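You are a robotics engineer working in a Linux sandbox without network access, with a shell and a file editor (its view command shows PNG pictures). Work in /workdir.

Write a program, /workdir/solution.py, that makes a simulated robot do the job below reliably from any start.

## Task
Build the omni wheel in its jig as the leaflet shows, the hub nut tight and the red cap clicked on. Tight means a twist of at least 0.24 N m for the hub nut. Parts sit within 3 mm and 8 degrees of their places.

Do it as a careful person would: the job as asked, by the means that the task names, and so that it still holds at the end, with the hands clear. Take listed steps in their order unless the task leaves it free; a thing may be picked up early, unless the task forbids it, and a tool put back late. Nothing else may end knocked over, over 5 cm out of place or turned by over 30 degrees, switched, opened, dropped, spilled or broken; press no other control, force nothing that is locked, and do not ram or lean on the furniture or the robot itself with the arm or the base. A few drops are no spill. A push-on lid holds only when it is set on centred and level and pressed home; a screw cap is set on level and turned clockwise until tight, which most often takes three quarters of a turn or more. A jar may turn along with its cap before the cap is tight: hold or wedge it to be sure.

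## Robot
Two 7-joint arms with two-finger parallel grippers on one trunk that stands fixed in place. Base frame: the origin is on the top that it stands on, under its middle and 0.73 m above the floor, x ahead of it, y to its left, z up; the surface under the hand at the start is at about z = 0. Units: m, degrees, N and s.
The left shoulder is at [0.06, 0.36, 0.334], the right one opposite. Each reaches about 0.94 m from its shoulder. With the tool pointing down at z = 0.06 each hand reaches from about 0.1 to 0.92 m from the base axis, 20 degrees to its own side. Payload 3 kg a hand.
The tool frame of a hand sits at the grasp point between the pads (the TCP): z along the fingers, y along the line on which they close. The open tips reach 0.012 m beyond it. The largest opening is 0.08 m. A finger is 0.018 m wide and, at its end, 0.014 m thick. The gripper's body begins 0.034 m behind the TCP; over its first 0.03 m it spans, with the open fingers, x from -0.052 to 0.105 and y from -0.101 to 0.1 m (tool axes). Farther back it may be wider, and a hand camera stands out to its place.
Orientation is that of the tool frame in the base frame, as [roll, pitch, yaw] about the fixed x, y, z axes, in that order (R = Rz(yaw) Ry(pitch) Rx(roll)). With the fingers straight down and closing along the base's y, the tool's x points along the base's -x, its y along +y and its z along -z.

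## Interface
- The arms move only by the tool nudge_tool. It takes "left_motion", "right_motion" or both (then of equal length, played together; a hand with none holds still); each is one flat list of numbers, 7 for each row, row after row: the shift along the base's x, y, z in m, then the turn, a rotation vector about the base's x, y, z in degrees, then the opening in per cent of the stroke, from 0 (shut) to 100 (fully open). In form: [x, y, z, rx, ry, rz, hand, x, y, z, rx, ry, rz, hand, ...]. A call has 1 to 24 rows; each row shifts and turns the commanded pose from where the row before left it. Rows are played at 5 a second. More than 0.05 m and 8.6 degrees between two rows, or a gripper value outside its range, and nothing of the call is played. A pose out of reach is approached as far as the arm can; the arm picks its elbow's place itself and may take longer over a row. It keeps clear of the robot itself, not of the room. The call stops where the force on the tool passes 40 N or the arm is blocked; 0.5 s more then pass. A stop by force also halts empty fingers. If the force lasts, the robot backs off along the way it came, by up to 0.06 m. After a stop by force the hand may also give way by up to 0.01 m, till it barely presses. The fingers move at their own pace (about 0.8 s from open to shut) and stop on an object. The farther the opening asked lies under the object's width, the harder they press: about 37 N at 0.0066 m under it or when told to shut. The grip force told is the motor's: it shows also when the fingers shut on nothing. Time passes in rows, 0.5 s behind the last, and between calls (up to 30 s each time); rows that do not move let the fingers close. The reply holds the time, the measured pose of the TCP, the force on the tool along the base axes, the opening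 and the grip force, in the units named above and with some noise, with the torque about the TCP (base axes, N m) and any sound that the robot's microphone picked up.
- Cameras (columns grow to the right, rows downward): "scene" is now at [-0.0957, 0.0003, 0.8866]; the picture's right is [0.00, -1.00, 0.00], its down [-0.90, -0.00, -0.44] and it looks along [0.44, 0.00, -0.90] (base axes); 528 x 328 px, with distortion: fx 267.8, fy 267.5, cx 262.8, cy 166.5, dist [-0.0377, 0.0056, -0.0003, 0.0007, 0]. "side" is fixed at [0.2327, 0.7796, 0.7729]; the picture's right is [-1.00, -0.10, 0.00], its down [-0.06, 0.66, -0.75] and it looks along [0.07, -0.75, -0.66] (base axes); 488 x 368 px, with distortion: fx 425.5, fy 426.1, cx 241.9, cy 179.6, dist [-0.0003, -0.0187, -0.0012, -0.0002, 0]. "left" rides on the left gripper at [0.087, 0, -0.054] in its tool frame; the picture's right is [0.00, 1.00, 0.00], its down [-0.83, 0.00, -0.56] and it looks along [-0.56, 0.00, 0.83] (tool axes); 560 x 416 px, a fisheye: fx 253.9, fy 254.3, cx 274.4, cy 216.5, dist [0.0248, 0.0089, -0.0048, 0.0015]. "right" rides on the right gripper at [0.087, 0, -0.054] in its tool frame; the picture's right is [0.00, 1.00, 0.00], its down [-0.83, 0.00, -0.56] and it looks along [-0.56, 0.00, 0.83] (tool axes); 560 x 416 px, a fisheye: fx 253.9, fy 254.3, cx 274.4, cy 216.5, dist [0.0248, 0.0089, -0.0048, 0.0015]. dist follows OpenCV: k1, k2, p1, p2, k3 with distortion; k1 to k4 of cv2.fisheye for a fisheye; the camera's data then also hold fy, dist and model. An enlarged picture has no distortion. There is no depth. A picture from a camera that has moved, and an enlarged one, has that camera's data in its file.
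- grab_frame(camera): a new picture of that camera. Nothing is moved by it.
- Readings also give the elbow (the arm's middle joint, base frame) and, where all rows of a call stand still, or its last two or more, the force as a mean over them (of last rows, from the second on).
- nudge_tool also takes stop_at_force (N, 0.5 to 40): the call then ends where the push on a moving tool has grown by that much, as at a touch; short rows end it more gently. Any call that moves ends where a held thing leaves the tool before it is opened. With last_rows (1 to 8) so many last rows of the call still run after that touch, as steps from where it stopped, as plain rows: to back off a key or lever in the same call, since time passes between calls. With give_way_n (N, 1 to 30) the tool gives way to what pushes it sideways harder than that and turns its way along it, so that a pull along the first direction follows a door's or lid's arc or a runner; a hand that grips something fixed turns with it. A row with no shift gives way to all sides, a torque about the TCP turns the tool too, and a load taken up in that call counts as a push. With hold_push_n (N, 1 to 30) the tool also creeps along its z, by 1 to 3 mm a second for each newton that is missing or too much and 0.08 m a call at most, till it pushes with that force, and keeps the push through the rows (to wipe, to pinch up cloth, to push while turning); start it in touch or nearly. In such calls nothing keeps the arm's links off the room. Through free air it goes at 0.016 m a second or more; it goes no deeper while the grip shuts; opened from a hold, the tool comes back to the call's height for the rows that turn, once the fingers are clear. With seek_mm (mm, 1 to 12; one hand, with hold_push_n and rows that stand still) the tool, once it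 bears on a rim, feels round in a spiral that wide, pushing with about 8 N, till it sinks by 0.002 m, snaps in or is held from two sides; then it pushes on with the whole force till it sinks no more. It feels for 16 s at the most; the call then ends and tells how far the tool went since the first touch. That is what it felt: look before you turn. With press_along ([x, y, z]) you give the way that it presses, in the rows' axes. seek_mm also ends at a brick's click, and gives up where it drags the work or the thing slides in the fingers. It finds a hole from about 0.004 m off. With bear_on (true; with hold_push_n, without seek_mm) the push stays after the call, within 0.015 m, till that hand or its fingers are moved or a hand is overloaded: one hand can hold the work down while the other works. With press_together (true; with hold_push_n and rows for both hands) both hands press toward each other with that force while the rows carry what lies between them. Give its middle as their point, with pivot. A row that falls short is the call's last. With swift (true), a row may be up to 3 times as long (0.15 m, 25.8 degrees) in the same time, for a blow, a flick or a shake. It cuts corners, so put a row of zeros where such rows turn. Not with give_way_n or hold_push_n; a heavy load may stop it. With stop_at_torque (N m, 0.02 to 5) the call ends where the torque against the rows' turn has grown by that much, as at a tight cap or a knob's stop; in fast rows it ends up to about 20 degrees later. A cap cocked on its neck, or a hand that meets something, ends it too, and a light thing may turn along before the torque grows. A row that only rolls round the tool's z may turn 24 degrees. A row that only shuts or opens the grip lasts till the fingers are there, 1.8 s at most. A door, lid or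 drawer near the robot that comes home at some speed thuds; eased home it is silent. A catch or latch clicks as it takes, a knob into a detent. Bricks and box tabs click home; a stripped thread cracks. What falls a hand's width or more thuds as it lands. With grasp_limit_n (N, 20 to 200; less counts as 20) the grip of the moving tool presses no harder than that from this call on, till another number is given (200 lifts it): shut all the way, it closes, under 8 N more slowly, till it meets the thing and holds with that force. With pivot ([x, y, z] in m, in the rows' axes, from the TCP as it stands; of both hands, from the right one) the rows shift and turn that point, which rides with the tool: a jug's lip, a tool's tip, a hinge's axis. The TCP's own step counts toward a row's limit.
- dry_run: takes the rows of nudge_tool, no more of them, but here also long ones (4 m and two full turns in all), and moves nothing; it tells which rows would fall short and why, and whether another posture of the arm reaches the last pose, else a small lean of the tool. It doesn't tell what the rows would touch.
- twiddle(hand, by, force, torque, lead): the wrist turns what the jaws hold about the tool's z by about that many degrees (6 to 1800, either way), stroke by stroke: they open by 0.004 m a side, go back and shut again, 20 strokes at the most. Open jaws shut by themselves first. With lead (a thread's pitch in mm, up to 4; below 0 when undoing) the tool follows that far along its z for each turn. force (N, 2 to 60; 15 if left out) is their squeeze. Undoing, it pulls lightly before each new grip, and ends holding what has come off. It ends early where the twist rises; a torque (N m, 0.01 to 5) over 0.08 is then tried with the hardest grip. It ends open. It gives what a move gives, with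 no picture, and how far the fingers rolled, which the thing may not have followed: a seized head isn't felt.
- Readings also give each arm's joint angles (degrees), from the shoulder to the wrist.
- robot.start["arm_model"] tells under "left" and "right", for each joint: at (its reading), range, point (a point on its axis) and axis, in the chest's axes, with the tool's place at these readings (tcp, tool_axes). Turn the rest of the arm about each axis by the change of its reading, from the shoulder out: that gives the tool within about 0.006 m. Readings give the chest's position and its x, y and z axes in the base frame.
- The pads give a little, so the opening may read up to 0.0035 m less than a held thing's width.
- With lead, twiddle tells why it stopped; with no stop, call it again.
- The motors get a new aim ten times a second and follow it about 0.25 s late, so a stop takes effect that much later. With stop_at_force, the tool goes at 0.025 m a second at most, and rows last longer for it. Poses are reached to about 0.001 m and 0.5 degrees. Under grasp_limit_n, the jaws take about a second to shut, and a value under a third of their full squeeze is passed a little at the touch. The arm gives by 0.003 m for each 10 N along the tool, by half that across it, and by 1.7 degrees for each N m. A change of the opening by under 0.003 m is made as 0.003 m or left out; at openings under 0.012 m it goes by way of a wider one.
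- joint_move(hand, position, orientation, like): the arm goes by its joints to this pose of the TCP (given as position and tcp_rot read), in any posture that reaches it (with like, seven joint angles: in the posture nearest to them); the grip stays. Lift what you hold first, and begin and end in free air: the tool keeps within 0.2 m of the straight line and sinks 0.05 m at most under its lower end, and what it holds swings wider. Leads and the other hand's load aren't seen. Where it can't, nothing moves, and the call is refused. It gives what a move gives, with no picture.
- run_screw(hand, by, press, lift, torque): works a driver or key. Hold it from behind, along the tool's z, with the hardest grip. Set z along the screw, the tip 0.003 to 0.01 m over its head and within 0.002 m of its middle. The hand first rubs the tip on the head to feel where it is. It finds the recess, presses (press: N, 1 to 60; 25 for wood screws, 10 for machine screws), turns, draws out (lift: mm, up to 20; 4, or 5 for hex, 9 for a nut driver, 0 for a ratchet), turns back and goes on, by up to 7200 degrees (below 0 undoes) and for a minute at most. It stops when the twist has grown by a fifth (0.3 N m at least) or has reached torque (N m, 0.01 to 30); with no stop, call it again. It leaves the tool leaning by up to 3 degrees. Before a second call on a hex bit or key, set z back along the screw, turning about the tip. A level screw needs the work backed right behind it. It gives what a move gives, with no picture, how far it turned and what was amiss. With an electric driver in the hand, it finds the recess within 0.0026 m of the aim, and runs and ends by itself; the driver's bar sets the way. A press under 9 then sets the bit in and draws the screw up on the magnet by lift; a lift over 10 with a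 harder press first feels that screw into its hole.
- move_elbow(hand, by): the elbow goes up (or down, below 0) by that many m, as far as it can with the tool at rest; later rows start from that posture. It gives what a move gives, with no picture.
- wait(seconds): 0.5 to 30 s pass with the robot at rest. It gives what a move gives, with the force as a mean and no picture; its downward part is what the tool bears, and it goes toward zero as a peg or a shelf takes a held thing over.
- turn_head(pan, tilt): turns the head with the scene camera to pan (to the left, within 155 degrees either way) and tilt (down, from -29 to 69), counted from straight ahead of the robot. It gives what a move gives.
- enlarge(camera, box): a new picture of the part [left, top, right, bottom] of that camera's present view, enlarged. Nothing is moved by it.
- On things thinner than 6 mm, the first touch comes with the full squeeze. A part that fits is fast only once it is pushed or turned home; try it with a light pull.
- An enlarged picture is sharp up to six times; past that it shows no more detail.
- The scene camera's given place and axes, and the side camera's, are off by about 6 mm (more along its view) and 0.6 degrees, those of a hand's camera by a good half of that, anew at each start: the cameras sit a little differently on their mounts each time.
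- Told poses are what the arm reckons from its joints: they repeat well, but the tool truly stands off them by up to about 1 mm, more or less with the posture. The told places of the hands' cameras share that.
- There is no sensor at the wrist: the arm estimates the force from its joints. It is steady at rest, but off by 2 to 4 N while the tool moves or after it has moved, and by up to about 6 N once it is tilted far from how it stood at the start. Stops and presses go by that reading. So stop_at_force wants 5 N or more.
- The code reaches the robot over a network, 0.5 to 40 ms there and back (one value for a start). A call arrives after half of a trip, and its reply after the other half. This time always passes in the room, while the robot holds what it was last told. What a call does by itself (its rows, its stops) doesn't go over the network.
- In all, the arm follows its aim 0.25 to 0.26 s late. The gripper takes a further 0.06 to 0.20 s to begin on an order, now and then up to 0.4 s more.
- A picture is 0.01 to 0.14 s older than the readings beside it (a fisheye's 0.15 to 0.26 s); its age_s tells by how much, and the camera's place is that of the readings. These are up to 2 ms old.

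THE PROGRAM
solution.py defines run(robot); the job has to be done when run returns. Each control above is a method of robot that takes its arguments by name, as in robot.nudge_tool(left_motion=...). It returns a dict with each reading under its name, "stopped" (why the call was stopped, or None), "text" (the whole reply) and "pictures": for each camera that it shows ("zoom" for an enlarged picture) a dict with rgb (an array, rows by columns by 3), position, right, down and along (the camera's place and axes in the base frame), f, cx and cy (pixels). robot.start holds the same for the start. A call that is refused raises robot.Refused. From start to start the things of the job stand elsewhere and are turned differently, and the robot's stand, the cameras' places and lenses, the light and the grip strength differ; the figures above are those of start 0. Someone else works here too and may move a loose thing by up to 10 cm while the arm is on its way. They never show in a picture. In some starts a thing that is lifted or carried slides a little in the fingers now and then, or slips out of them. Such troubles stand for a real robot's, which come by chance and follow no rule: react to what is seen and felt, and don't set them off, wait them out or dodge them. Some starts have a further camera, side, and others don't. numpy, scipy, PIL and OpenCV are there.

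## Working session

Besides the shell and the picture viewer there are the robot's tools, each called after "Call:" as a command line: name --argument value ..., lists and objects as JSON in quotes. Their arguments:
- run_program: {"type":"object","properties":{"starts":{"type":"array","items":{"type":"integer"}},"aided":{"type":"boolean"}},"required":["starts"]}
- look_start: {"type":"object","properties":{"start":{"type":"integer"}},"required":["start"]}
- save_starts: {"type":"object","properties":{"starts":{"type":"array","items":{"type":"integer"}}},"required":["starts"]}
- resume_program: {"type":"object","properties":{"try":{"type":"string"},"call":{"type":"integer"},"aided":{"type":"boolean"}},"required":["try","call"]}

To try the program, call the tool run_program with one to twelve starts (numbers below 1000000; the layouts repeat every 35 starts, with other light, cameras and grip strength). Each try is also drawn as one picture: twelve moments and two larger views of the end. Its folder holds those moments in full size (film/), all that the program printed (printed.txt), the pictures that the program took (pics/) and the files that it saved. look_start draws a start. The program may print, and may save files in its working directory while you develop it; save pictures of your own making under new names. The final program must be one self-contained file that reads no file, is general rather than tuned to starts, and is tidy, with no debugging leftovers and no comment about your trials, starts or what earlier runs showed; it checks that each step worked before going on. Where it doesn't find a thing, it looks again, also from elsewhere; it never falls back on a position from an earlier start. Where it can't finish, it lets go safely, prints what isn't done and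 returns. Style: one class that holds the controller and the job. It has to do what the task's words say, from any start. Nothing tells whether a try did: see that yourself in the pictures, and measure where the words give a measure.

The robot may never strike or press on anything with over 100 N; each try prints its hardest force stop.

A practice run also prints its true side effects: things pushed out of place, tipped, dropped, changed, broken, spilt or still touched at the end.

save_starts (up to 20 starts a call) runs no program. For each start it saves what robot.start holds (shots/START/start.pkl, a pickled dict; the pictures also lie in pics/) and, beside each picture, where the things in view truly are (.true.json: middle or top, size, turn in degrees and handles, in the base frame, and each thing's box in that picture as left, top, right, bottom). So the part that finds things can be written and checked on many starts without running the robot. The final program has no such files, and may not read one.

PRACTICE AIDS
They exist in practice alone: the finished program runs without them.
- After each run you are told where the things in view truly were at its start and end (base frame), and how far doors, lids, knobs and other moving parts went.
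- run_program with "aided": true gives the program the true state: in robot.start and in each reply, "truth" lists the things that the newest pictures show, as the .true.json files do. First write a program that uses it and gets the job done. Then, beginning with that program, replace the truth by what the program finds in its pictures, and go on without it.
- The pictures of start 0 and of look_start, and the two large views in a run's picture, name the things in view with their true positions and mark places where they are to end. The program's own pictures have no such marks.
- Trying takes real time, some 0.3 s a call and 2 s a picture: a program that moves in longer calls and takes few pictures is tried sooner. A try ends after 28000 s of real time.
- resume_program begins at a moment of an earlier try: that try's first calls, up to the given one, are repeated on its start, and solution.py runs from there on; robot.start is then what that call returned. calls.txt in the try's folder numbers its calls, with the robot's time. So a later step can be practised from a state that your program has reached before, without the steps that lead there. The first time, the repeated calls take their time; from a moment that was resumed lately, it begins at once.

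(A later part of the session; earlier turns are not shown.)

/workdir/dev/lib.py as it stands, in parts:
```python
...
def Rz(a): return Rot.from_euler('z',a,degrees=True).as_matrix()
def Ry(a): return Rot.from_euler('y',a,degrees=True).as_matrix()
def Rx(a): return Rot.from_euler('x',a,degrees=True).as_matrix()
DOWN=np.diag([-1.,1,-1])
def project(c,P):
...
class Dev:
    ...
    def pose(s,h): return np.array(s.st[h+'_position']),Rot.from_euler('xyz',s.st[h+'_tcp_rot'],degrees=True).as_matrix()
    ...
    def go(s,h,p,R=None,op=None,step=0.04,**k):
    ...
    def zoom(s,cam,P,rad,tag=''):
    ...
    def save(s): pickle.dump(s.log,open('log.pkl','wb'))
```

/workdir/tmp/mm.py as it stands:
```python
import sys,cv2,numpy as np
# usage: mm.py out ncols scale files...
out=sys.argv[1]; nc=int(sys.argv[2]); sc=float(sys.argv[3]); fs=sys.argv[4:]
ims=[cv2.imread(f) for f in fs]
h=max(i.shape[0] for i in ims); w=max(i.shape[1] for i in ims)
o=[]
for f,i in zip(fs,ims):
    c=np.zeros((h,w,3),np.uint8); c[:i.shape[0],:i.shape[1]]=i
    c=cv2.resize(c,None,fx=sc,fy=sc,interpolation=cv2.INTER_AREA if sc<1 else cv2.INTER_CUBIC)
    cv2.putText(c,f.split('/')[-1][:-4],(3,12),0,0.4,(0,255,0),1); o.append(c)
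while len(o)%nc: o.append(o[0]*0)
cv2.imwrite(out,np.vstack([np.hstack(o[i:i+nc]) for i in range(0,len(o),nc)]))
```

View /workdir/tmp/a.png

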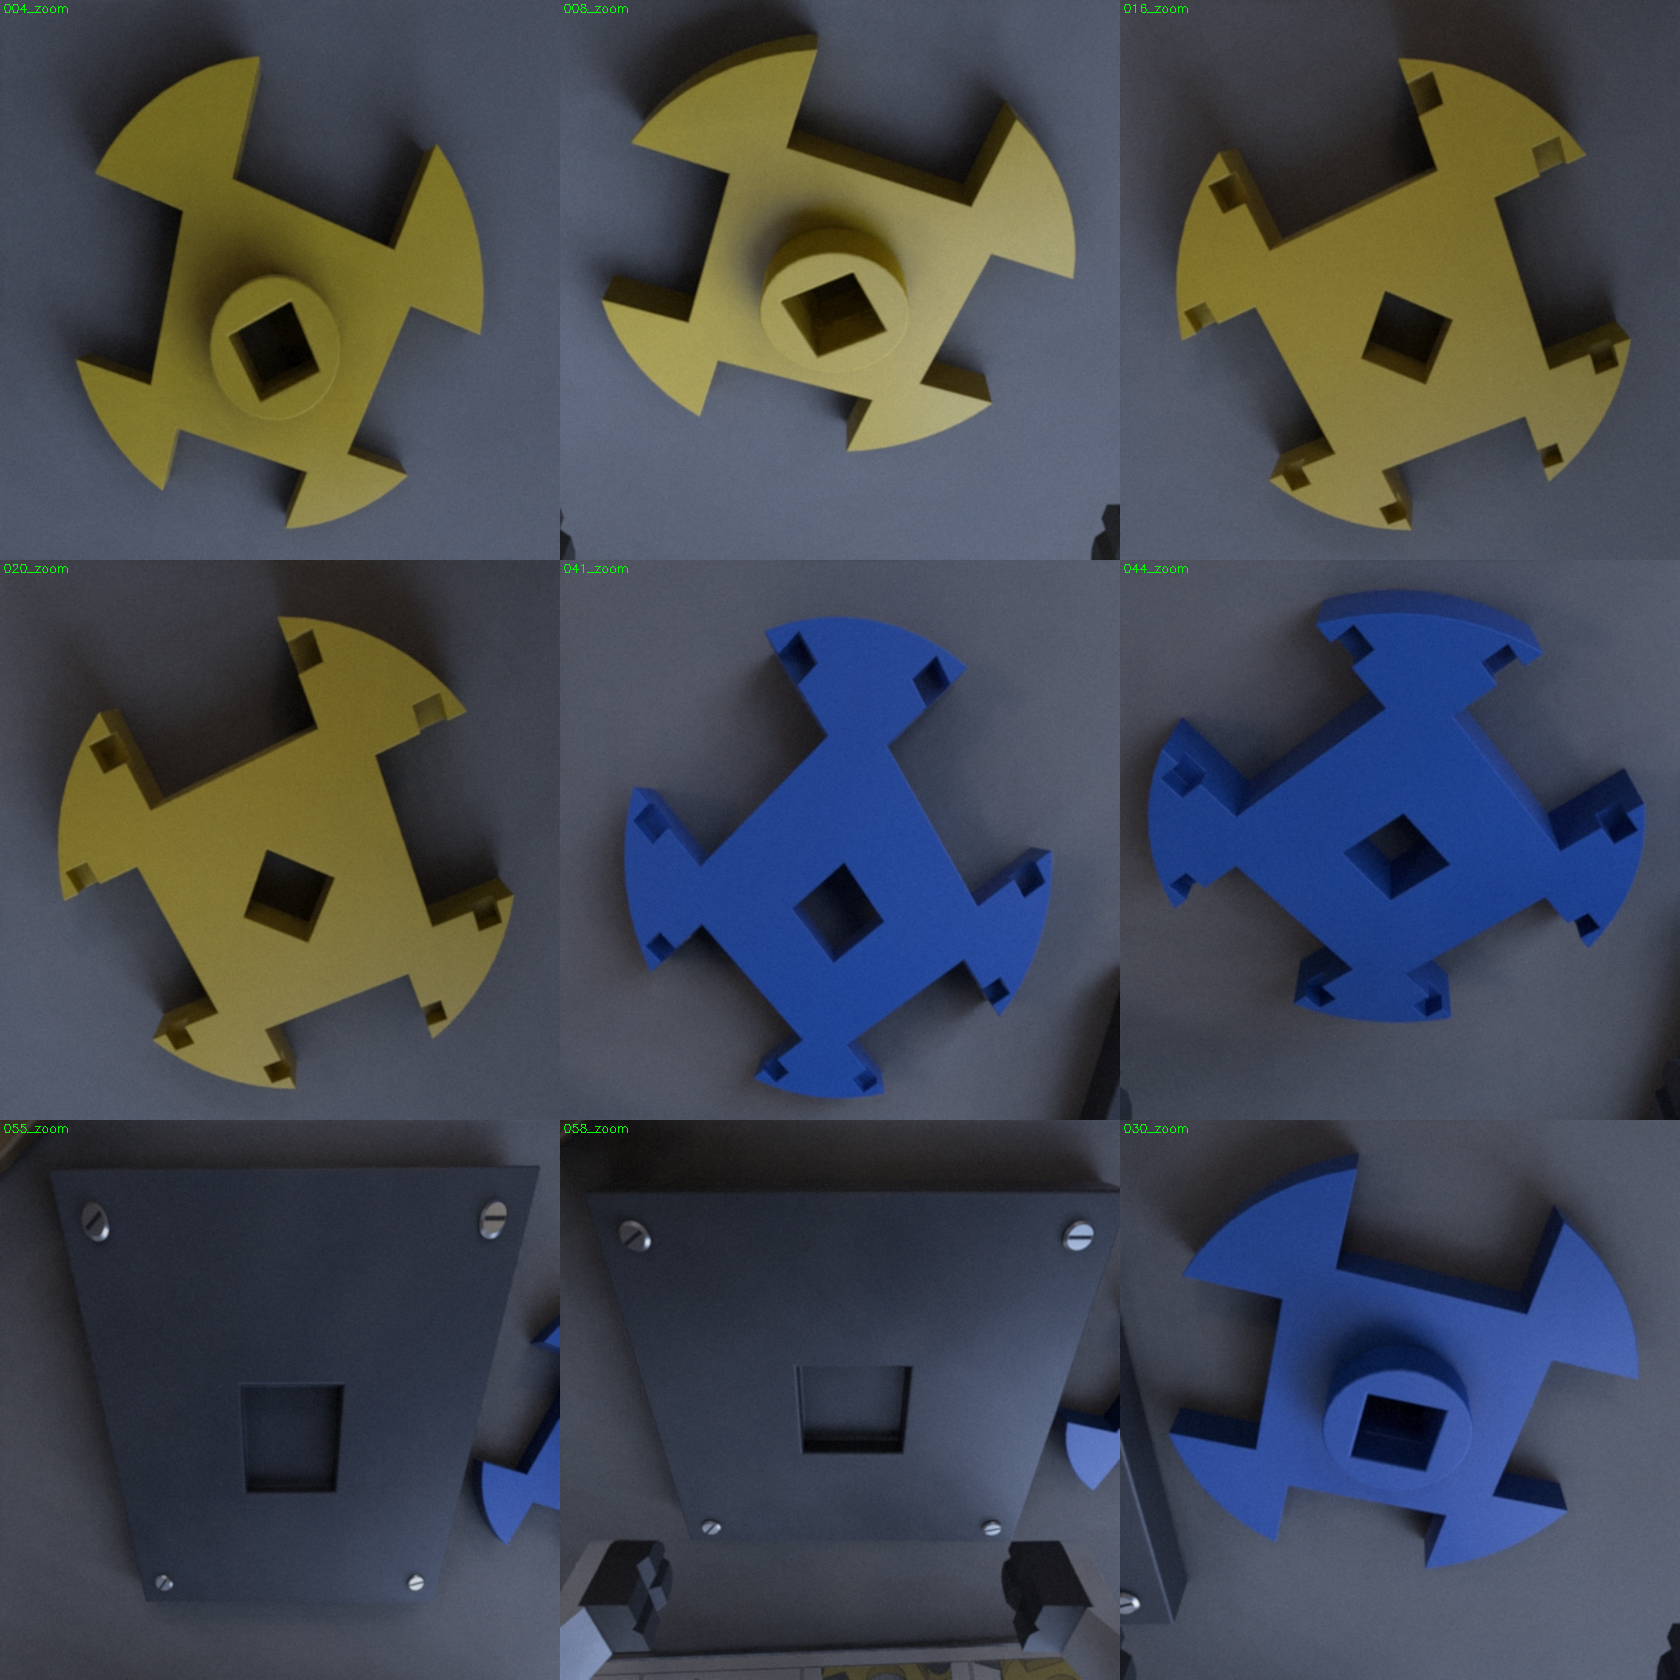

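View /workdir/tmp/b.png

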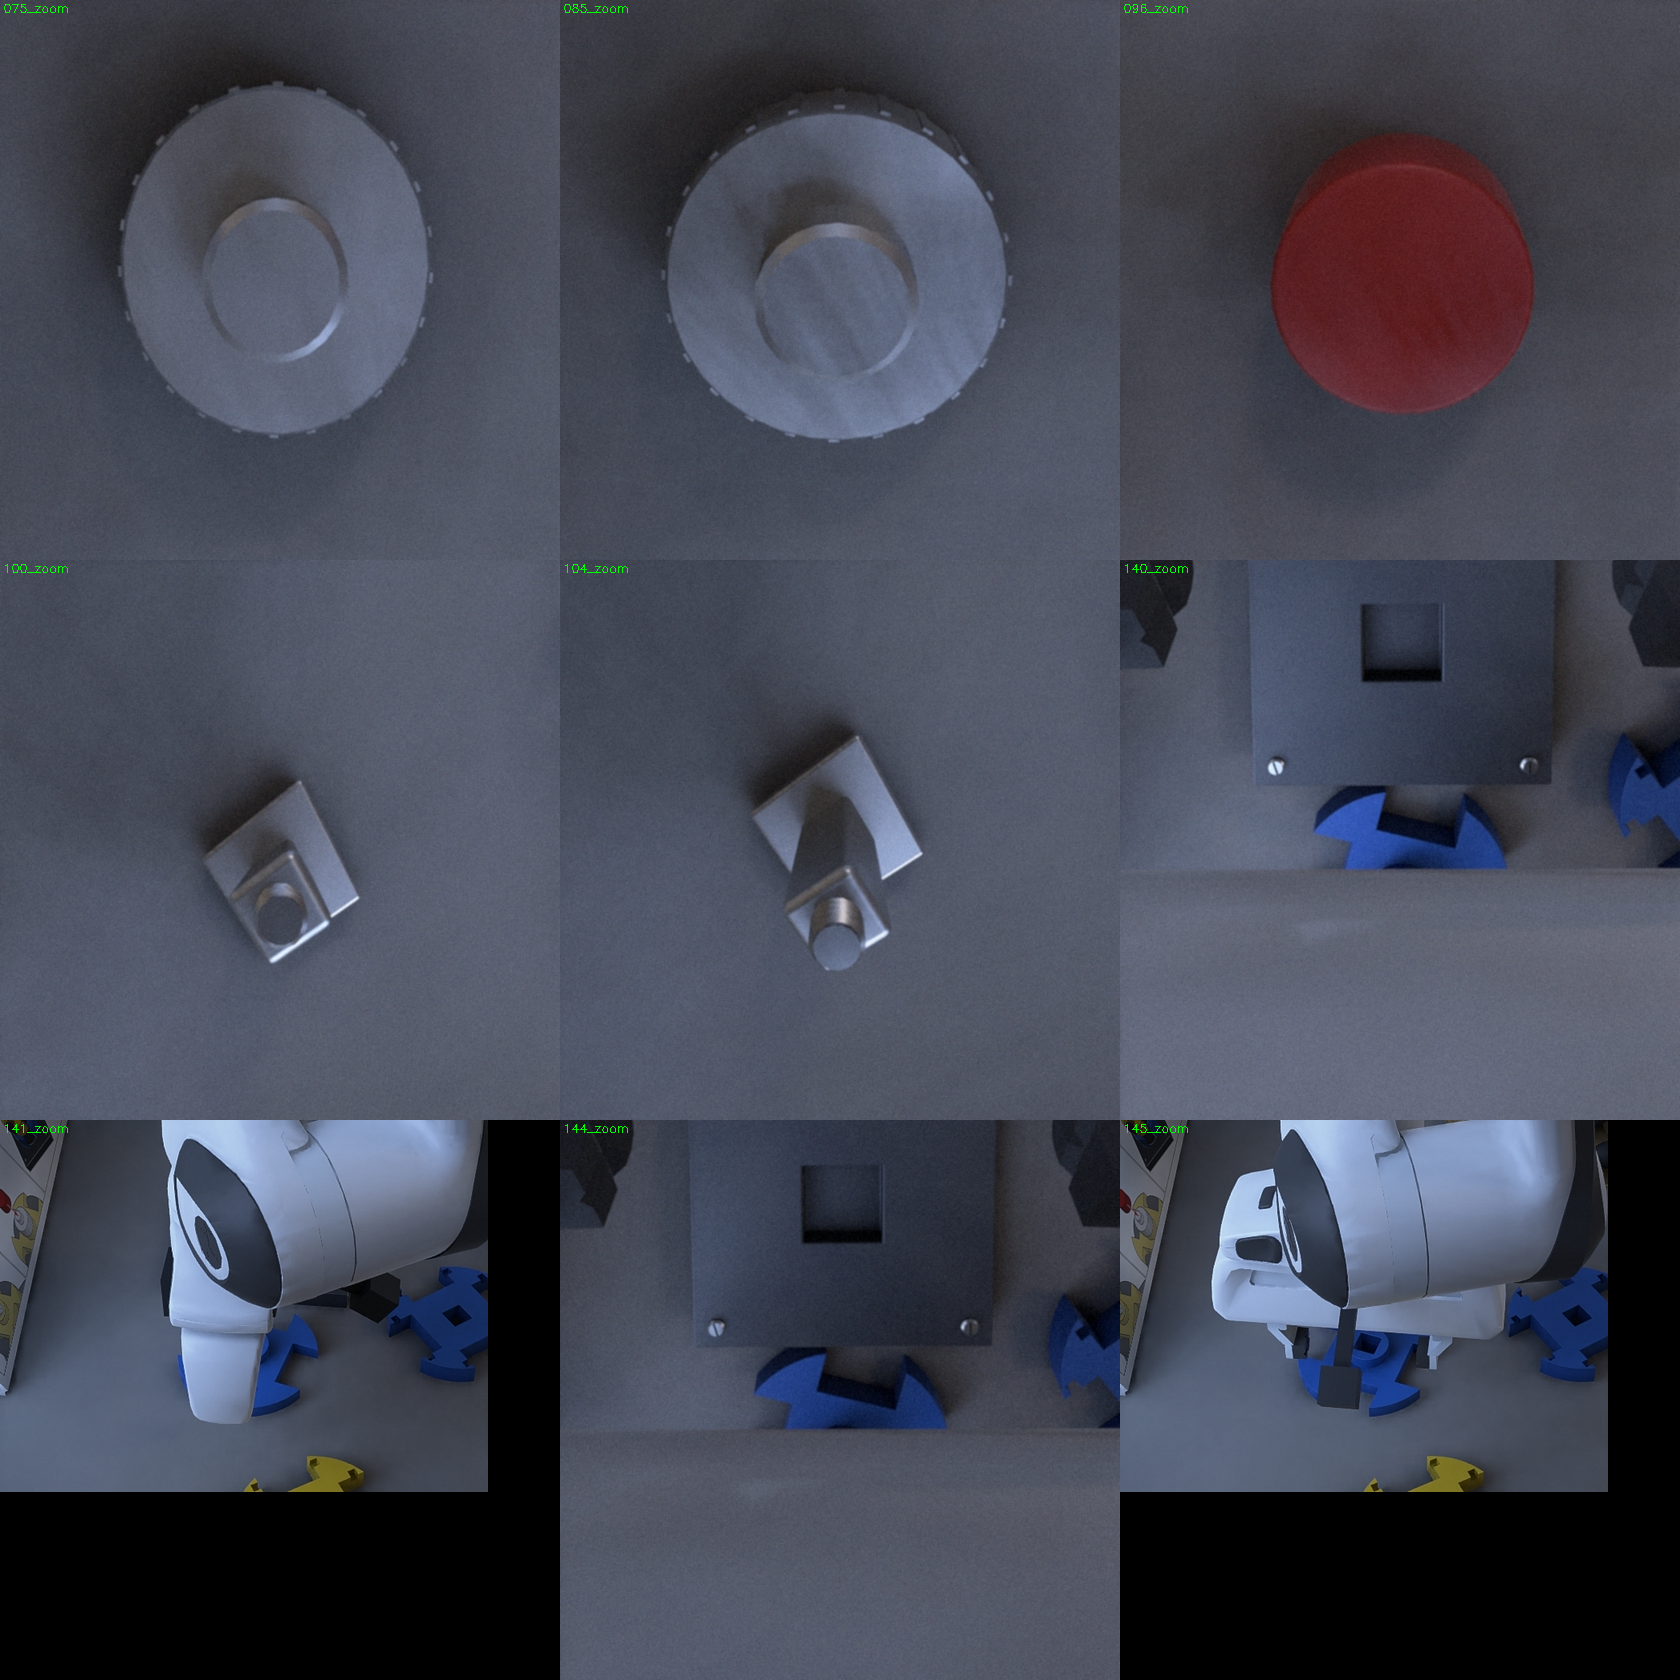

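```bash
cd /workdir; cat > tmp/geo1.py <<'E'
import sys; sys.path.insert(0,'dev')
from lib import *
from scipy.optimize import least_squares
L=pickle.load(open('runs/005_start0/log.pkl','rb'))
def unproj(c,uv,z):
    uv=np.atleast_2d(uv); d=((uv[:,0:1]-c['cx'])/c['f'])*c['right']+((uv[:,1:2]-c['cy'])/c['f'])*c['down']+c['along']
    return c['position']+d*((z-c['position'][2])/d[:,2:3])
def rect(c,P,half,res=0.0002):
    n=int(2*half/res); g=(np.arange(n)-n/2+0.5)*res
    X,Y=np.meshgrid(g,g); W=np.stack([P[0]-Y,P[1]-X,X*0+P[2]],-1)
    uv=project(c,W.reshape(-1,3)).reshape(n,n,2).astype(np.float32)
    return cv2.remap(c['rgb'],uv[...,0],uv[...,1],cv2.INTER_LINEAR)
if __name__=='__main__':
  for i,l in enumerate(L):
    c=l['pic']; h=l['cam']
    if h in('left','right'):
        p=np.array(l['st'][h+'_position']); R=Rot.from_euler('xyz',l['st'][h+'_tcp_rot'],degrees=True).as_matrix()
        print(i,l['tag'],np.round(R.T@(c['position']-p),4),np.round(R.T@c['along'],4),np.round(R.T@c['right'],4),c['f'],c['rgb'].shape,l.get('box'))
  ims=[rect(l['pic'],[0.33,-0.005,0.016],0.09,0.0004) for l in L if l['tag']=='jig']
  cv2.imwrite('tmp/a.png',np.hstack(ims[:4])[:,:,::-1])
E
python3 tmp/geo1.py | head -30
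```

```text
0 ycover [ 0.0867  0.0002 -0.0538] [-5.636e-01 -8.000e-04  8.260e-01] [-1.2e-03  1.0e+00  1.0e-04] 493.0 (560, 560, 3) [171, 0, 378, 197]
1 ycover [ 0.0865  0.     -0.0545] [-5.578e-01 -4.000e-04  8.300e-01] [-1.4e-03  1.0e+00 -4.0e-04] 687.0 (560, 560, 3) [180, 121, 369, 309]
2 ycover [ 0.0868  0.0003 -0.0545] [-0.562  -0.0021  0.8271] [-4.9e-03  1.0e+00 -6.0e-04] 691.6 (560, 560, 3) [178, 122, 366, 310]
3 ycarrier [ 0.0868  0.0001 -0.0549] [-0.5595  0.0017  0.8289] [ 6.0e-04  1.0e+00 -1.6e-03] 663.6 (560, 560, 3) [177, 44, 352, 218]
4 ycarrier [ 0.0867  0.     -0.0545] [-0.5611 -0.      0.8278] [3.e-04 1.e+00 2.e-04] 664.7 (560, 560, 3) [176, 45, 351, 219]
5 ycarrier [ 0.0867  0.0003 -0.0545] [-0.5611 -0.001   0.8278] [-1.5e-03  1.0e+00  2.0e-04] 661.2 (560, 560, 3) [176, 45, 352, 219]
6 bcover [ 0.0868  0.0003 -0.0547] [-5.606e-01 -2.000e-04  8.280e-01] [-8.000e-04  9.999e-01 -3.000e-04] 579.4 (560, 560, 3) [74, 79, 238, 247]
7 bcover [ 0.0866  0.0004 -0.0549] [-0.5604 -0.003   0.8282] [-0.0013  1.      0.0029] 692.9 (560, 560, 3) [180, 122, 367, 310]
8 bcover [ 0.0871 -0.0004 -0.0546] [-5.608e-01  5.000e-04  8.279e-01] [0.0032 1.     0.0015] 692.9 (560, 560, 3) [180, 122, 367, 310]
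9 bcover [ 0.0866  0.0007 -0.0547] [-0.5618 -0.0021  0.8274] [-4.7e-03  1.0e+00 -6.0e-04] 690.4 (560, 560, 3) [179, 120, 367, 308]
10 bcarrier [ 0.087  -0.0002 -0.0546] [-5.630e-01 -2.000e-04  8.265e-01] [0.0021 1.     0.0016] 490.5 (560, 560, 3) [169, 0, 377, 199]
11 bcarrier [ 0.0863 -0.0003 -0.0547] [-0.5618 -0.0009  0.8273] [7.0e-04 1.0e+00 1.7e-03] 691.6 (560, 560, 3) [181, 123, 369, 311]
12 bcarrier [ 0.0867 -0.0001 -0.0547] [-0.5609 -0.0046  0.8279] [-0.0053  1.      0.002 ] 691.2 (560, 560, 3) [179, 121, 367, 309]
13 bcarrier [ 0.0867  0.0001 -0.0547] [-0.5601 -0.0021  0.8284] [-0.0036  1.     -0.    ] 691.6 (560, 560, 3) [180, 122, 368, 309]
14 jig [ 0.0874  0.0006 -0.0545] [-0.5631 -0.0029  0.8264] [-0.      1.      0.0033] 388.3 (560, 560, 3) [148, 0, 401, 214]
15 jig [ 0.0862 -0.0003 -0.0551] [-5.595e-01  3.000e-04  8.289e-01] [-0.002   1.     -0.0017] 438.0 (560, 560, 3) [140, 82, 408, 350]
16 jig [ 0.0869 -0.0008 -0.0546] [-0.5614  0.0012  0.8276] [0.0045 1.     0.0014] 435.2 (560, 560, 3) [138, 81, 406, 350]
17 jig [ 0.0864 -0.0006 -0.0549] [-0.5616  0.0014  0.8274] [0.0045 1.     0.0014] 436.7 (560, 560, 3) [140, 81, 408, 350]
18 jig [ 0.087   0.0002 -0.0547] [-5.632e-01  7.000e-04  8.263e-01] [-0.0022  1.     -0.0023] 434.5 (560, 560, 3) [140, 81, 409, 351]
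19 nut [ 0.087   0.0004 -0.0531] [-0.5649 -0.0012  0.8251] [-2.e-03  1.e+00  1.e-04] 1046.4 (560, 560, 3) [219, 46, 327, 152]
20 nut [ 0.0861  0.0001 -0.0536] [-5.577e-01 -2.000e-04  8.301e-01] [-2.e-04  1.e+00  2.e-04] 1317.9 (560, 560, 3) [223, 176, 327, 281]
21 nut [ 0.0866  0.0004 -0.0532] [-0.5614 -0.0011  0.8275] [-0.0039  1.0001 -0.0012] 1308.7 (560, 560, 3) [220, 178, 325, 283]
22 nut [ 0.0866  0.     -0.0524] [-0.5626  0.0023  0.8268] [ 3.e-03  1.e+00 -8.e-04] 1131.5 (560, 560, 3) [216, 196, 334, 313]
23 cap [ 0.087   0.0001 -0.0534] [-0.5596  0.      0.8288] [-0.e+00  1.e+00 -1.e-04] 1045.5 (560, 560, 3) [218, 46, 326, 152]
24 cap [ 0.0869  0.0003 -0.0533] [-5.591e-01 -8.000e-04  8.290e-01] [-1.e-03  1.e+00  2.e-04] 1305.6 (560, 560, 3) [222, 177, 327, 283]
25 cap [ 0.0866  0.0003 -0.0531] [-5.639e-01 -5.000e-04  8.259e-01] [-6.e-04  1.e+00  1.e-04] 1139.5 (560, 560, 3) [215, 198, 332, 315]
26 hub [ 0.0872  0.0003 -0.0535] [-0.5608 -0.0022  0.8279] [-8.e-04  1.e+00  2.e-03] 519.4 (560, 560, 3) [175, 0, 370, 191]
27 hub [ 0.0865 -0.     -0.054 ] [-0.5586  0.0009  0.8294] [-4.0e-04  1.0e+00 -1.3e-03] 604.9 (560, 560, 3) [179, 42, 369, 231]
28 hub [ 0.0867  0.0003 -0.0532] [-5.611e-01 -2.000e-04  8.278e-01] [-7.000e-04  9.999e-01 -3.000e-04] 611.1 (560, 560, 3) [180, 44, 369, 232]
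29 hub [ 0.0867  0.0002 -0.0532] [-5.611e-01 -2.000e-04  8.278e-01] [-8.000e-04  9.999e-01 -2.000e-04] 611.1 (560, 560, 3) [180, 44, 369, 232]
```

View /workdir/tmp/a.png

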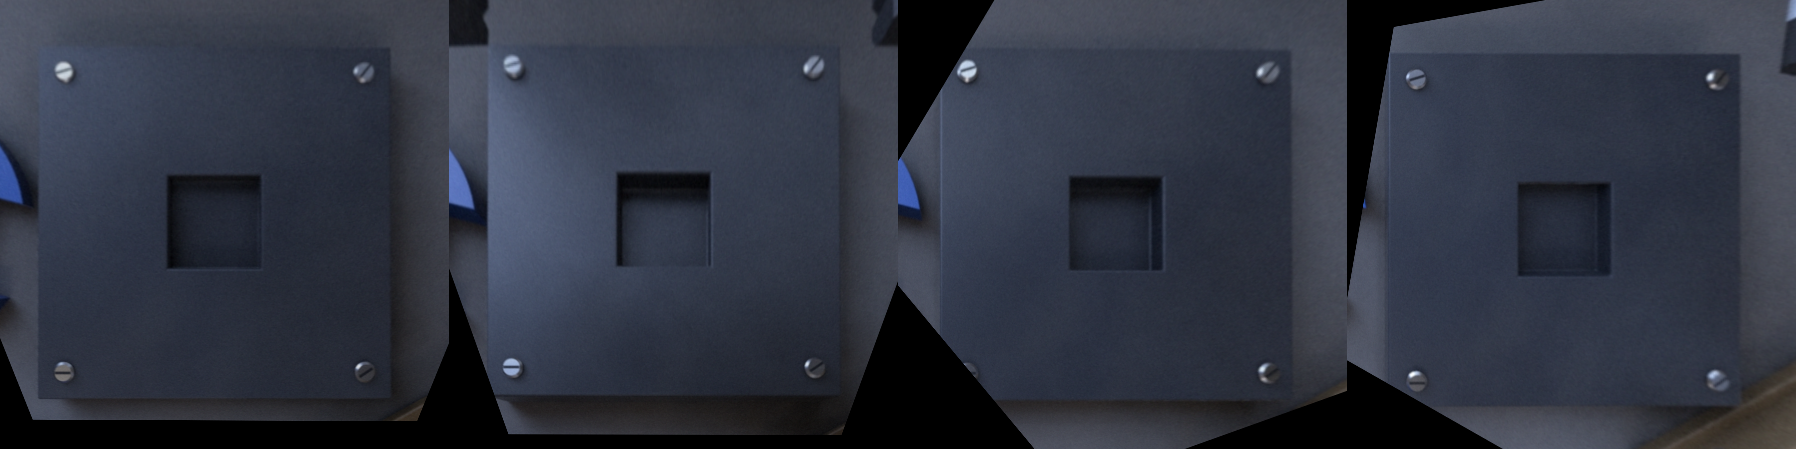

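```bash
cd /workdir; cat > dev/kin.py <<'E'
LO=np.array([-164,-99,-164,6,-164,-33,-209.]); HI=np.array([164,99,164,174,164,179,119.])
def _r(ax,a):
    a=np.radians(a); c,s=np.cos(a),np.sin(a); M=np.zeros(a.shape+(3,3)); i,j=(ax+1)%3,(ax+2)%3
    M[...,ax,ax]=1; M[...,i,i]=c; M[...,j,j]=c; M[...,j,i]=s; M[...,i,j]=-s; return M
SH=np.array([0.06,-0.36,0.334]); MIR=np.array([1,-1,1.])
def fk(h,q):
    q=np.asarray(q,float)
    R3=_r(2,q[...,0])@_r(1,q[...,1])@_r(2,q[...,2]); E=SH+R3@[0.0825,0,0.316]
    R4=R3@_r(1,q[...,3]); W=E+R4@[-0.0825,0,0.384]
    R6=R4@_r(2,q[...,4])@_r(1,q[...,5]); P=W+R6@[-0.088,0,0.207]; R=R6@_r(2,q[...,6])
    if h=='left': return P*MIR,R*MIR[:,None]*MIR,E*MIR,W*MIR
    return P,R,E,W
def ik(h,p,R,step=3):
    p=np.array(p,float)
    if h=='left': p=p*MIR; R=R*MIR[:,None]*MIR
    q7=np.arange(LO[6],HI[6],step); R6=R@_r(2,-q7)
    D=p-R6@[-0.088,0,0.207]-SH; d2=(D*D).sum(1)
    a,b=np.hypot(.0825,.316),np.hypot(.0825,.384)
    with np.errstate(invalid='ignore'):
        q4=np.degrees(np.arccos((d2-a*a-b*b)/(2*a*b))+np.arctan2(.0825,.316)+np.arctan2(.0825,.384))
        D4=np.einsum('nji,j->ni',_r(1,q4),[.0825,0,.316])+[-.0825,0,.384]
        D6=np.einsum('nji,nj->ni',R6,D); out=[]
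        for sg in(1,-1):
            x5=sg*np.sqrt(D4[:,0]**2-D6[:,1]**2)
            q5=np.degrees(np.arctan2(-D6[:,1]/D4[:,0],x5/D4[:,0]))
            q6=np.degrees(np.arctan2(x5,D4[:,2])-np.arctan2(D6[:,0],D6[:,2])); q6=(q6+90)%360-90
            R3=R6@_r(1,-q6)@_r(2,-q5)@_r(1,-q4)
            for s in(1,-1):
                q2=s*np.degrees(np.arccos(R3[:,2,2])); q1=np.degrees(np.arctan2(s*R3[:,1,2],s*R3[:,0,2])); q3=np.degrees(np.arctan2(s*R3[:,2,1],-s*R3[:,2,0]))
                out.append(np.stack([q1,q2,q3,q4,q5,q6,q7],1))
    Q=np.concatenate(out); return Q[((Q>LO)&(Q<HI)).all(1)]
def best(h,p,R):
    Q=ik(h,p,R,1)
    if not len(Q): return None
    m=np.minimum(Q-LO,HI-Q); E=fk(h,Q)[2]
    c=(np.maximum(0,12-m)**2).sum(1)*0.5+np.abs(Q[:,2])*0.3+np.abs(Q[:,4])*0.1-E[:,2]*100
    return Q[np.argmin(c)]
def jm(d,h,p,R,q=None):
    q=best(h,p,R) if q is None else q
    if q is None: print('no ik',h,p); return False
    t=d.st['time']
    try: d.st=d.r.joint_move(hand=h,position=[float(x) for x in p],orientation=[float(x) for x in Rot.from_matrix(R).as_euler('xyz',degrees=True)],like=[float(x) for x in q])
    except d.r.Refused as e: print('refused',h,p,np.round(q),e); return False
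    p1,R1=d.pose(h)
    print(h,'jm',np.round(p,3),'err',np.round((p1-p)*1e3,1),round(Rot.from_matrix(R@R1.T).magnitude()*57.3,2),'q',np.round(q),'dq',np.round(np.array(d.st[h+'_joint angles'])-q,1),'dt',round(d.st['time']-t,1),d.st['stopped'])
    return True
E
cat dev/lib.py dev/kin.py > tmp/lk.py; cat > tmp/t1.py <<'E'
from lk import *
L=pickle.load(open('runs/005_start0/log.pkl','rb'))
for l in L[::5]:
    h=l['cam']
    if h=='side': continue
    q=np.array(l['st'][h+'_joint angles']); P,R,E,W=fk(h,q)
    Q=ik(h,P,R,0.2)
    print(h,np.round((P-l['st'][h+'_position'])*1e3,1),np.round((E-l['st'][h+'_elbow'])*1e3,1),round(Rot.from_matrix(R@Rot.from_euler('xyz',l['st'][h+'_tcp_rot'],degrees=True).as_matrix().T).magnitude()*57.3,2),len(Q),np.abs(Q-q).max(1).min().round(2), np.abs(fk(h,Q)[0]-P).max())
for p in ([0.13,0.48,0.01],[0.02,0.5,0.01],[0.22,0.35,0.01],[0.22,0.35,0.1],[0.28,0.35,0.15],[0.33,0.35,0.15]):
    for y in (0,90,180,270): print(p,y,best('left',p,Rz(y)@DOWN).round() if best('left',p,Rz(y)@DOWN) is not None else None)
E
python3 tmp/t1.py
cat > dev/e2.py <<'E'
def run(robot):
    d=Dev(robot); A=np.array
    def settle():
        d.st=d.r.wait(seconds=0.6)
    def views(h,name,P,rad,lst):
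        P=A(P)
        for yaw,tilt,dist in lst:
            R=Rz(yaw)@DOWN@Ry(tilt); p=P-R@[0,0,dist]
            if jm(d,h,p,R): settle(); print('  settled',np.round((d.pose(h)[0]-p)*1e3,1)); d.zoom(h,P,rad,name)
    d.go('left',[0.40,0.36,0.3]); d.go('right',[0.38,-0.2,0.25])
    print(robot.dry_run(right_motion=[-0.1,-0.16,-0.15,0,0,0,100])['text'])
    views('right','rack',[0.216,-0.158,0.02],0.12,[(30,0,0.14),(120,0,0.12)])
    views('right','roller',[0.237,-0.117,0.02],0.04,[(120,0,0.06),(75,0,0.06),(30,0,0.06),(30,-30,0.06),(120,-30,0.06),(120,15,0.06)])
    d.go('right',d.pose('right')[0]+[0,0,0.12])
    views('right','jig',[0.33,-0.005,0.016],0.10,[(0,0,0.1),(60,0,0.1),(120,0,0.1),(90,-30,0.1),(90,15,0.1),(-45,0,0.1)])
    d.go('right',d.pose('right')[0]+[0,0,0.15])
    jm(d,'right',A([0.40,-0.33,0.2]),DOWN)
    views('right','hub',[0.284,-0.353,0.046],0.06,[(180-60,0,0.12),(180-60,20,0.12),(180-90,20,0.12)])
    d.go('right',d.pose('right')[0]+[0.05,0,0.1])
    jm(d,'right',A([0.40,-0.40,0.3]),DOWN)
    for roll in (0,90,180):
        R=Rz(0)@Rx(-90)@DOWN@Rz(roll-25)
        p=A([0.30,0.0,0.35])
        if jm(d,'left',p,R):
            settle(); d.zoom('scene',p-R@[0,0,0.06],0.13,'hand'); d.zoom('scene',p-R@[0,0,0.01],0.05,'finger')
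    d.save()
E
cat dev/lib.py dev/kin.py dev/e2.py > solution.py
```

```text
left [-0.3  0.5 -0.2] [-0.3  0.2  0.2] 0.1 859 0.21 4.996003610813204e-16
left [-0.1  0.7  0.2] [-0.4 -0.1 -0.4] 0.07 752 0.0 5.551115123125783e-16
left [ 0.  0. -0.] [-0.5 -0.  -0. ] 0.14 1131 0.26 2.6006974351844292e-14
left [-0.  -0.2 -0.1] [0.7 0.5 0.3] 0.08 861 0.0 4.996003610813204e-16
right [0.3 0.2 0.4] [0.1 0.6 0.2] 0.02 987 0.0 4.996003610813204e-16
right [ 0.  -0.2  0. ] [-0.8 -0.3  0.2] 0.11 931 0.0 4.996003610813204e-16
right [0.2 0.5 0.1] [-0.7 -0.1 -0.2] 0.04 446 0.0 6.661338147750939e-16
right [0.2 0.5 0.1] [-0.7 -0.1 -0.2] 0.04 446 0.0 6.661338147750939e-16
right [ 0.2 -0.1  0.1] [-0.1  0.2  0.3] 0.04 1085 0.15 2.248201624865942e-15
[0.13, 0.48, 0.01] 0 [ -29.   19.  -12.  169.  154.    8. -194.]
[0.13, 0.48, 0.01] 90 [ -29.   19.  -12.  169.  154.    8. -104.]
[0.13, 0.48, 0.01] 180 [-29.  19. -12. 169. 154.   8. -14.]
[0.13, 0.48, 0.01] 270 [-29.  19. -12. 169. 154.   8.  76.]
[0.02, 0.5, 0.01] 0 [-134.   19.   10.  168. -153.    7.   29.]
[0.02, 0.5, 0.01] 90 [ -78.   19.  -10.  168.  153.    7. -151.]
[0.02, 0.5, 0.01] 180 [-78.  19. -10. 168. 153.   7. -61.]
[0.02, 0.5, 0.01] 270 [-78.  19. -10. 168. 153.   7.  29.]
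[0.22, 0.35, 0.01] 0 [  27.   19.   -7.  166.  153.    5. -133.]
[0.22, 0.35, 0.01] 90 [ 27.  19.  -7. 166. 153.   5. -43.]
[0.22, 0.35, 0.01] 180 [ 27.  19.  -7. 166. 153.   5.  47.]
[0.22, 0.35, 0.01] 270 [ -20.   19.    7.  166. -153.    5.   50.]
[0.22, 0.35, 0.1] 0 [  73.   -9.  -58.  170.  153.  -17. -138.]
[0.22, 0.35, 0.1] 90 [ 73.  -9. -58. 170. 153. -17. -48.]
[0.22, 0.35, 0.1] 180 [ 73.  -9. -58. 170. 153. -17.  42.]
[0.22, 0.35, 0.1] 270 [ -66.   -9.   58.  170. -153.  -17.   55.]
[0.28, 0.35, 0.15] 0 [  75.  -15.  -63.  159.  154.  -31. -144.]
[0.28, 0.35, 0.15] 90 [ -69.  -14.   62.  159. -154.  -31. -120.]
[0.28, 0.35, 0.15] 180 [ -69.  -14.   62.  159. -154.  -31.  -30.]
[0.28, 0.35, 0.15] 270 [ -69.  -14.   62.  159. -154.  -31.   60.]
[0.33, 0.35, 0.15] 0 [-52. -64.  76. 173.  72.  66. -44.]
[0.33, 0.35, 0.15] 90 [-52. -64.  76. 173.  72.  66.  46.]
[0.33, 0.35, 0.15] 180 [  56.  -63.  -75.  173.  -72.   65. -132.]
[0.33, 0.35, 0.15] 270 [ -52.  -64.   76.  173.   72.   66. -134.]
```

Call:
run_program --starts '[0]'

```text
start 0: the program ran to its end; ended at 115 s after 69 calls; force stops 0; side effects: none; picture: runs/006_start0/film.png
truly, at the start (base frame, m): wheel hub middle [0.284, -0.353, 0.046], turned -147.0 degrees; roller carrier middle [0.174, 0.083, 0.008], turned -142.0 degrees; wheel roller middle [0.145, -0.107, 0.02], turned -61.0 degrees; wheel roller middle [0.17, -0.153, 0.02], turned -61.0 degrees; wheel roller middle [0.195, -0.199, 0.02], turned -61.0 degrees; wheel roller middle [0.22, -0.244, 0.02], turned -61.0 degrees; carrier cover middle [0.331, 0.131, 0.01], turned -104.0 degrees; roller carrier middle [0.269, 0.277, 0.008], turned -58.0 degrees; wheel roller middle [0.212, -0.071, 0.02],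 turned -61.0 degrees; wheel roller middle [0.237, -0.117, 0.02], turned -61.0 degrees; wheel roller middle [0.262, -0.162, 0.02], turned -61.0 degrees; wheel roller middle [0.287, -0.208, 0.02], turned -61.0 degrees; carrier cover middle [0.529, 0.32, 0.01], turned -109.0 degrees; hub nut middle [0.489, -0.351, 0.011], turned -76.0 degrees; hub cap middle [0.43, -0.284, 0.007], turned 52.0 degrees; wheel leaflet middle [0.618, -0.02, 0.133], turned -85.0 degrees
truly, at the end (base frame, m): wheel hub middle [0.284, -0.353, 0.046], turned -147.0 degrees; roller carrier middle [0.174, 0.083, 0.008], turned -142.0 degrees; wheel roller middle [0.145, -0.107, 0.02], turned -61.0 degrees; wheel roller middle [0.17, -0.153, 0.02], turned -61.0 degrees; wheel roller middle [0.195, -0.199, 0.02], turned -62.0 degrees; wheel roller middle [0.22, -0.244, 0.02], turned -61.0 degrees; carrier cover middle [0.331, 0.131, 0.01], turned -104.0 degrees; roller carrier middle [0.269, 0.277, 0.008], turned -58.0 degrees; wheel roller middle [0.212, -0.071, 0.02], turned -61.0 degrees; wheel roller middle [0.237, -0.117, 0.02], turned -61.0 degrees; wheel roller middle [0.262, -0.162, 0.02], turned -61.0 degrees; wheel roller middle [0.287, -0.208, 0.02], turned -61.0 degrees; carrier cover middle [0.529, 0.32, 0.01], turned -109.0 degrees; hub nut middle [0.489, -0.351, 0.011], turned -76.0 degrees; hub cap middle [0.43, -0.284, 0.007], turned 52.0 degrees; roller holder middle [0.216, -0.158, 0.011], turned -61.0 degrees
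[0.2 0.5 0. ] 0.22 q [ 52.   7.   1. 148.  -0.  25.  53.] dq [-4.3  0.1  4.1 -0.2 -1.1  0.2  1. ] dt 3.2 None
  settled [0.1 0.4 0.2]
right jm [ 0.33  -0.005  0.116] err [ 0.1 -0.3 -0.1] 0.24 q [ 52.   7.   1. 148.  -0.  25.  -7.] dq [-5.4  0.1  5.1 -0.1 -1.3  0.3  0.8] dt 2.1 None
  settled [ 0.1 -0.3 -0.1]
right jm [ 0.33  -0.005  0.116] err [ 0.2 -0.1 -0.3] 0.22 q [ 52.   7.   1. 148.  -0.  25. -67.] dq [-7.   0.1  6.6  0.  -1.6 -0.1  0.9] dt 2.1 None
  settled [-0.1  0.  -0.4]
right jm [ 0.33  -0.055  0.103] err [ 0.1  0.3 -0.2] 0.26 q [  62.    6.  -11.  153.   99.   20. -134.] dq [-5.1  0.   5.1 -0.1 -0.3 -0.7  0. ] dt 3.1 None
  settled [ 0.1  0.3 -0.3]
right jm [0.33  0.021 0.113] err [ 0.1 -0.3  0.3] 0.19 q [ 57.  14.  -0. 135. -12.  44. -24.] dq [-0.9 -0.1  0.9  0.2 -0.5 -0.2  0.3] dt 3.3 None
  settled [ 0.4 -0.4  0.1]
right jm [ 0.33  -0.005  0.116] err [-0.4 -0.3 -0.2] 0.17 q [ 52.   7.   1. 148.  -0.  25.  98.] dq [ 2.7  0.1 -2.6  0.   1.2  0.1 -1. ] dt 3.6 None
  settled [-0.4 -0.3 -0.2]
right go [ 0.3296 -0.0053  0.2658] err [-0.5 -0.3 -0.3] 0.14 F [0.0, 0.7, -2.0] q [52.9, -12.5, -0.2, 143.1, 0.1, 49.5, 97.4] t 79.1
right jm [ 0.4  -0.33  0.2 ] err [ 0.  -0.5 -0.3] 0.22 q [  5. -23.   0. 165.   0.  38.   5.] dq [-0.1  0.1  0.  -0.   0.3  0.  -0.5] dt 2.9 None
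right jm [ 0.284 -0.353  0.166] err [-0.1  0.1 -0.3] 0.22 q [ 62. -13. -52. 157. 160. -33.  87.] dq [-3.8  1.3  3.2 -0.2  2.2  0.3 -2.6] dt 4.5 None
  settled [ 0.1 -0.2 -0.4]
right jm [ 0.263 -0.317  0.159] err [ 0.1  0.2 -0.1] 0.28 q [ -47.  -35.   68.  163. -154.  -30.   55.] dq [-0.6 -1.5 -0.5  0.5  2.7 -0.4 -3.5] dt 8.2 None
  settled [ 0.   0.2 -0.3]
refused right [ 0.284      -0.31195758  0.15876311] [ 83. -85. -75. 174. -79. 106. -13.] it found no way there; nothing moved
right go [ 0.3135 -0.3173  0.2585] err [-36.5   0.1 -73.4] 0.14 F [-1.5, 0.6, -0.4] q [-42.8, -31.9, 62.9, 159.3, -163.4, -32.8, 63.9] t 97.7
right jm [ 0.4 -0.4  0.3] err [0.1 0.1 0. ] 0.22 q [ -7. -35.   1. 157.   0.  58.  -7.] dq [ 0.6  0.1 -0.5 -0.1 -0.5  0.   0.6] dt 4.5 None
left jm [0.3  0.   0.35] err [ 0.   0.1 -0.1] 0.1 q [ 39. -28.  -0. 166. 121.  65. -30.] dq [-1.1 -0.   1.2  0.1  0.2  0.5  0.1] dt 3.7 None
left jm [0.3  0.   0.35] err [0.3 0.5 0.3] 0.29 q [  39.  -28.   -0.  166.  121.   65. -120.] dq [-1.4 -0.   1.2 -0.  -0.2  0.6  0.2] dt 2.9 None
left jm [0.3  0.   0.35] err [ 0.4 -0.1  0. ] 0.35 q [  -1.  -37.   40.  168.  129.   83. -199.] dq [ 1.   0.9 -1.2 -0.2 -0.7 -0.4 -0.9] dt 2.6 None
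```

```bash
cd /workdir; cat runs/006_start0/printed.txt
```

```text
left go [0.4  0.36 0.3 ] err [-1.3  0.3 -0.5] 0.25 F [-0.2, -0.5, 0.0] q [7.3, -36.4, -7.3, 157.7, -4.9, 58.4, 3.8] t 1.7
right go [ 0.38 -0.2   0.25] err [-0.4  0.   0.1] 0.25 F [0.6, 0.3, -0.3] q [14.2, -28.0, 13.1, 159.3, 8.0, 48.2, 20.6] t 3.0
right hand would fall short: row 1 (row 1: joint 4 at its end (1 is at the shoulder); short by 0.083 m and 0.0 degrees; another posture of the arm reaches the last pose)
right jm [ 0.216 -0.158  0.16 ] err [-0.2  0.1  0.3] 0.25 q [ 136.  -12.  -77.  152.  159.  -33. -132.] dq [-0.5  1.1 -0.  -0.3  1.8  0.1 -2.2] dt 4.4 None
  settled [0.1 0.2 0.3]
right jm [ 0.216 -0.158  0.14 ] err [ 0.   0.3 -0.5] 0.22 q [ 133.   13.  -90.  152. -154.  -30.   81.] dq [ 0.1  2.7 -1.3  0.5  4.5 -1.  -5.2] dt 8.0 None
  settled [ 0.   0.3 -0.5]
right jm [ 0.237 -0.117  0.08 ] err [ 0.4 -0.6 -0.6] 0.3 q [  81.   19.  -34.  143. -153.  -23.   83.] dq [ 2.8  0.6 -3.2  0.3  2.3 -0.3 -2.5] dt 2.3 None
  settled [ 0.3 -0.6 -0.4]
right jm [ 0.237 -0.117  0.08 ] err [ 0.  -0.6 -0.2] 0.32 q [  27.   19.   34.  143.  153.  -23. -170.] dq [-3.8  0.8  5.2  0.8 -5.2 -0.6  6. ] dt 7.8 None
  settled [ 0.  -0.6 -0.2]
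right jm [ 0.237 -0.117  0.08 ] err [ 0.3 -0.2 -0.4] 0.25 q [  27.   19.   34.  143.  153.  -23. -125.] dq [-2.9  0.5  3.7  0.5 -3.4 -0.2  3.7] dt 1.8 None
  settled [ 0.2 -0.2 -0.4]
right jm [ 0.211 -0.132  0.072] err [ 0.1  0.  -0.6] 0.1 q [  50.   -1.    5.  169. -142.   20. -195.] dq [-8.6  0.1  8.7 -0.2 -0.1 -0.1  0.3] dt 7.6 None
  settled [ 0.1  0.  -0.6]
right jm [ 0.252 -0.143  0.072] err [-0.2 -0.2  0.3] 0.33 q [ -11.   27.   23.  152. -125.  -22.   17.] dq [ 2.2 -0.3 -2.3  0.2  1.8 -1.  -2. ] dt 5.6 None
  settled [-0.2 -0.2  0.2]
right jm [ 0.229 -0.104  0.078] err [-0.1  0.2  0. ] 0.19 q [ 37.   0.  20. 166. -33.  25. -31.] dq [-5.4  0.1  5.4 -0.  -0.5  0.   0.4] dt 2.9 None
  settled [-0.   0.2 -0.1]
right go [ 0.2292 -0.1034  0.1979] err [-0.7  0.3  0.4] 0.19 F [-1.4, 0.1, 0.2] q [47.1, -26.6, 16.9, 165.8, -7.2, 47.8, -53.2] t 53.5
right jm [ 0.33  -0.005  0.116] err [0.2 0.5 0. ] 0.22 q [ 52.   7.   1. 148.  -0.  25.  53.] dq [-4.3  0.1  4.1 -0.2 -1.1  0.2  1. ] dt 3.2 None
  settled [0.1 0.4 0.2]
right jm [ 0.33  -0.005  0.116] err [ 0.1 -0.3 -0.1] 0.24 q [ 52.   7.   1. 148.  -0.  25.  -7.] dq [-5.4  0.1  5.1 -0.1 -1.3  0.3  0.8] dt 2.1 None
  settled [ 0.1 -0.3 -0.1]
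right jm [ 0.33  -0.005  0.116] err [ 0.2 -0.1 -0.3] 0.22 q [ 52.   7.   1. 148.  -0.  25. -67.] dq [-7.   0.1  6.6  0.  -1.6 -0.1  0.9] dt 2.1 None
  settled [-0.1  0.  -0.4]
right jm [ 0.33  -0.055  0.103] err [ 0.1  0.3 -0.2] 0.26 q [  62.    6.  -11.  153.   99.   20. -134.] dq [-5.1  0.   5.1 -0.1 -0.3 -0.7  0. ] dt 3.1 None
  settled [ 0.1  0.3 -0.3]
right jm [0.33  0.021 0.113] err [ 0.1 -0.3  0.3] 0.19 q [ 57.  14.  -0. 135. -12.  44. -24.] dq [-0.9 -0.1  0.9  0.2 -0.5 -0.2  0.3] dt 3.3 None
  settled [ 0.4 -0.4  0.1]
right jm [ 0.33  -0.005  0.116] err [-0.4 -0.3 -0.2] 0.17 q [ 52.   7.   1. 148.  -0.  25.  98.] dq [ 2.7  0.1 -2.6  0.   1.2  0.1 -1. ] dt 3.6 None
  settled [-0.4 -0.3 -0.2]
right go [ 0.3296 -0.0053  0.2658] err [-0.5 -0.3 -0.3] 0.14 F [0.0, 0.7, -2.0] q [52.9, -12.5, -0.2, 143.1, 0.1, 49.5, 97.4] t 79.1
right jm [ 0.4  -0.33  0.2 ] err [ 0.  -0.5 -0.3] 0.22 q [  5. -23.   0. 165.   0.  38.   5.] dq [-0.1  0.1  0.  -0.   0.3  0.  -0.5] dt 2.9 None
right jm [ 0.284 -0.353  0.166] err [-0.1  0.1 -0.3] 0.22 q [ 62. -13. -52. 157. 160. -33.  87.] dq [-3.8  1.3  3.2 -0.2  2.2  0.3 -2.6] dt 4.5 None
  settled [ 0.1 -0.2 -0.4]
right jm [ 0.263 -0.317  0.159] err [ 0.1  0.2 -0.1] 0.28 q [ -47.  -35.   68.  163. -154.  -30.   55.] dq [-0.6 -1.5 -0.5  0.5  2.7 -0.4 -3.5] dt 8.2 None
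  settled [ 0.   0.2 -0.3]
refused right [ 0.284      -0.31195758  0.15876311] [ 83. -85. -75. 174. -79. 106. -13.] it found no way there; nothing moved
right go [ 0.3135 -0.3173  0.2585] err [-36.5   0.1 -73.4] 0.14 F [-1.5, 0.6, -0.4] q [-42.8, -31.9, 62.9, 159.3, -163.4, -32.8, 63.9] t 97.7
right jm [ 0.4 -0.4  0.3] err [0.1 0.1 0. ] 0.22 q [ -7. -35.   1. 157.   0.  58.  -7.] dq [ 0.6  0.1 -0.5 -0.1 -0.5  0.   0.6] dt 4.5 None
left jm [0.3  0.   0.35] err [ 0.   0.1 -0.1] 0.1 q [ 39. -28.  -0. 166. 121.  65. -30.] dq [-1.1 -0.   1.2  0.1  0.2  0.5  0.1] dt 3.7 None
left jm [0.3  0.   0.35] err [0.3 0.5 0.3] 0.29 q [  39.  -28.   -0.  166.  121.   65. -120.] dq [-1.4 -0.   1.2 -0.  -0.2  0.6  0.2] dt 2.9 None
left jm [0.3  0.   0.35] err [ 0.4 -0.1  0. ] 0.35 q [  -1.  -37.   40.  168.  129.   83. -199.] dq [ 1.   0.9 -1.2 -0.2 -0.7 -0.4 -0.9] dt 2.6 None
```

```bash
cd /workdir; Z=(runs/006_start0/pics/*zoom*.png); echo ${#Z[@]}; python3 tmp/mm.py tmp/a.png 3 0.9 ${Z[0]} ${Z[2]} ${Z[4]} ${Z[5]} ${Z[6]} ${Z[15]}; python3 tmp/mm.py tmp/b.png 3 1 ${Z[16]} ${Z[18]} ${Z[20]} ${Z[17]} ${Z[19]} ${Z[21]}
```

```text
22
```

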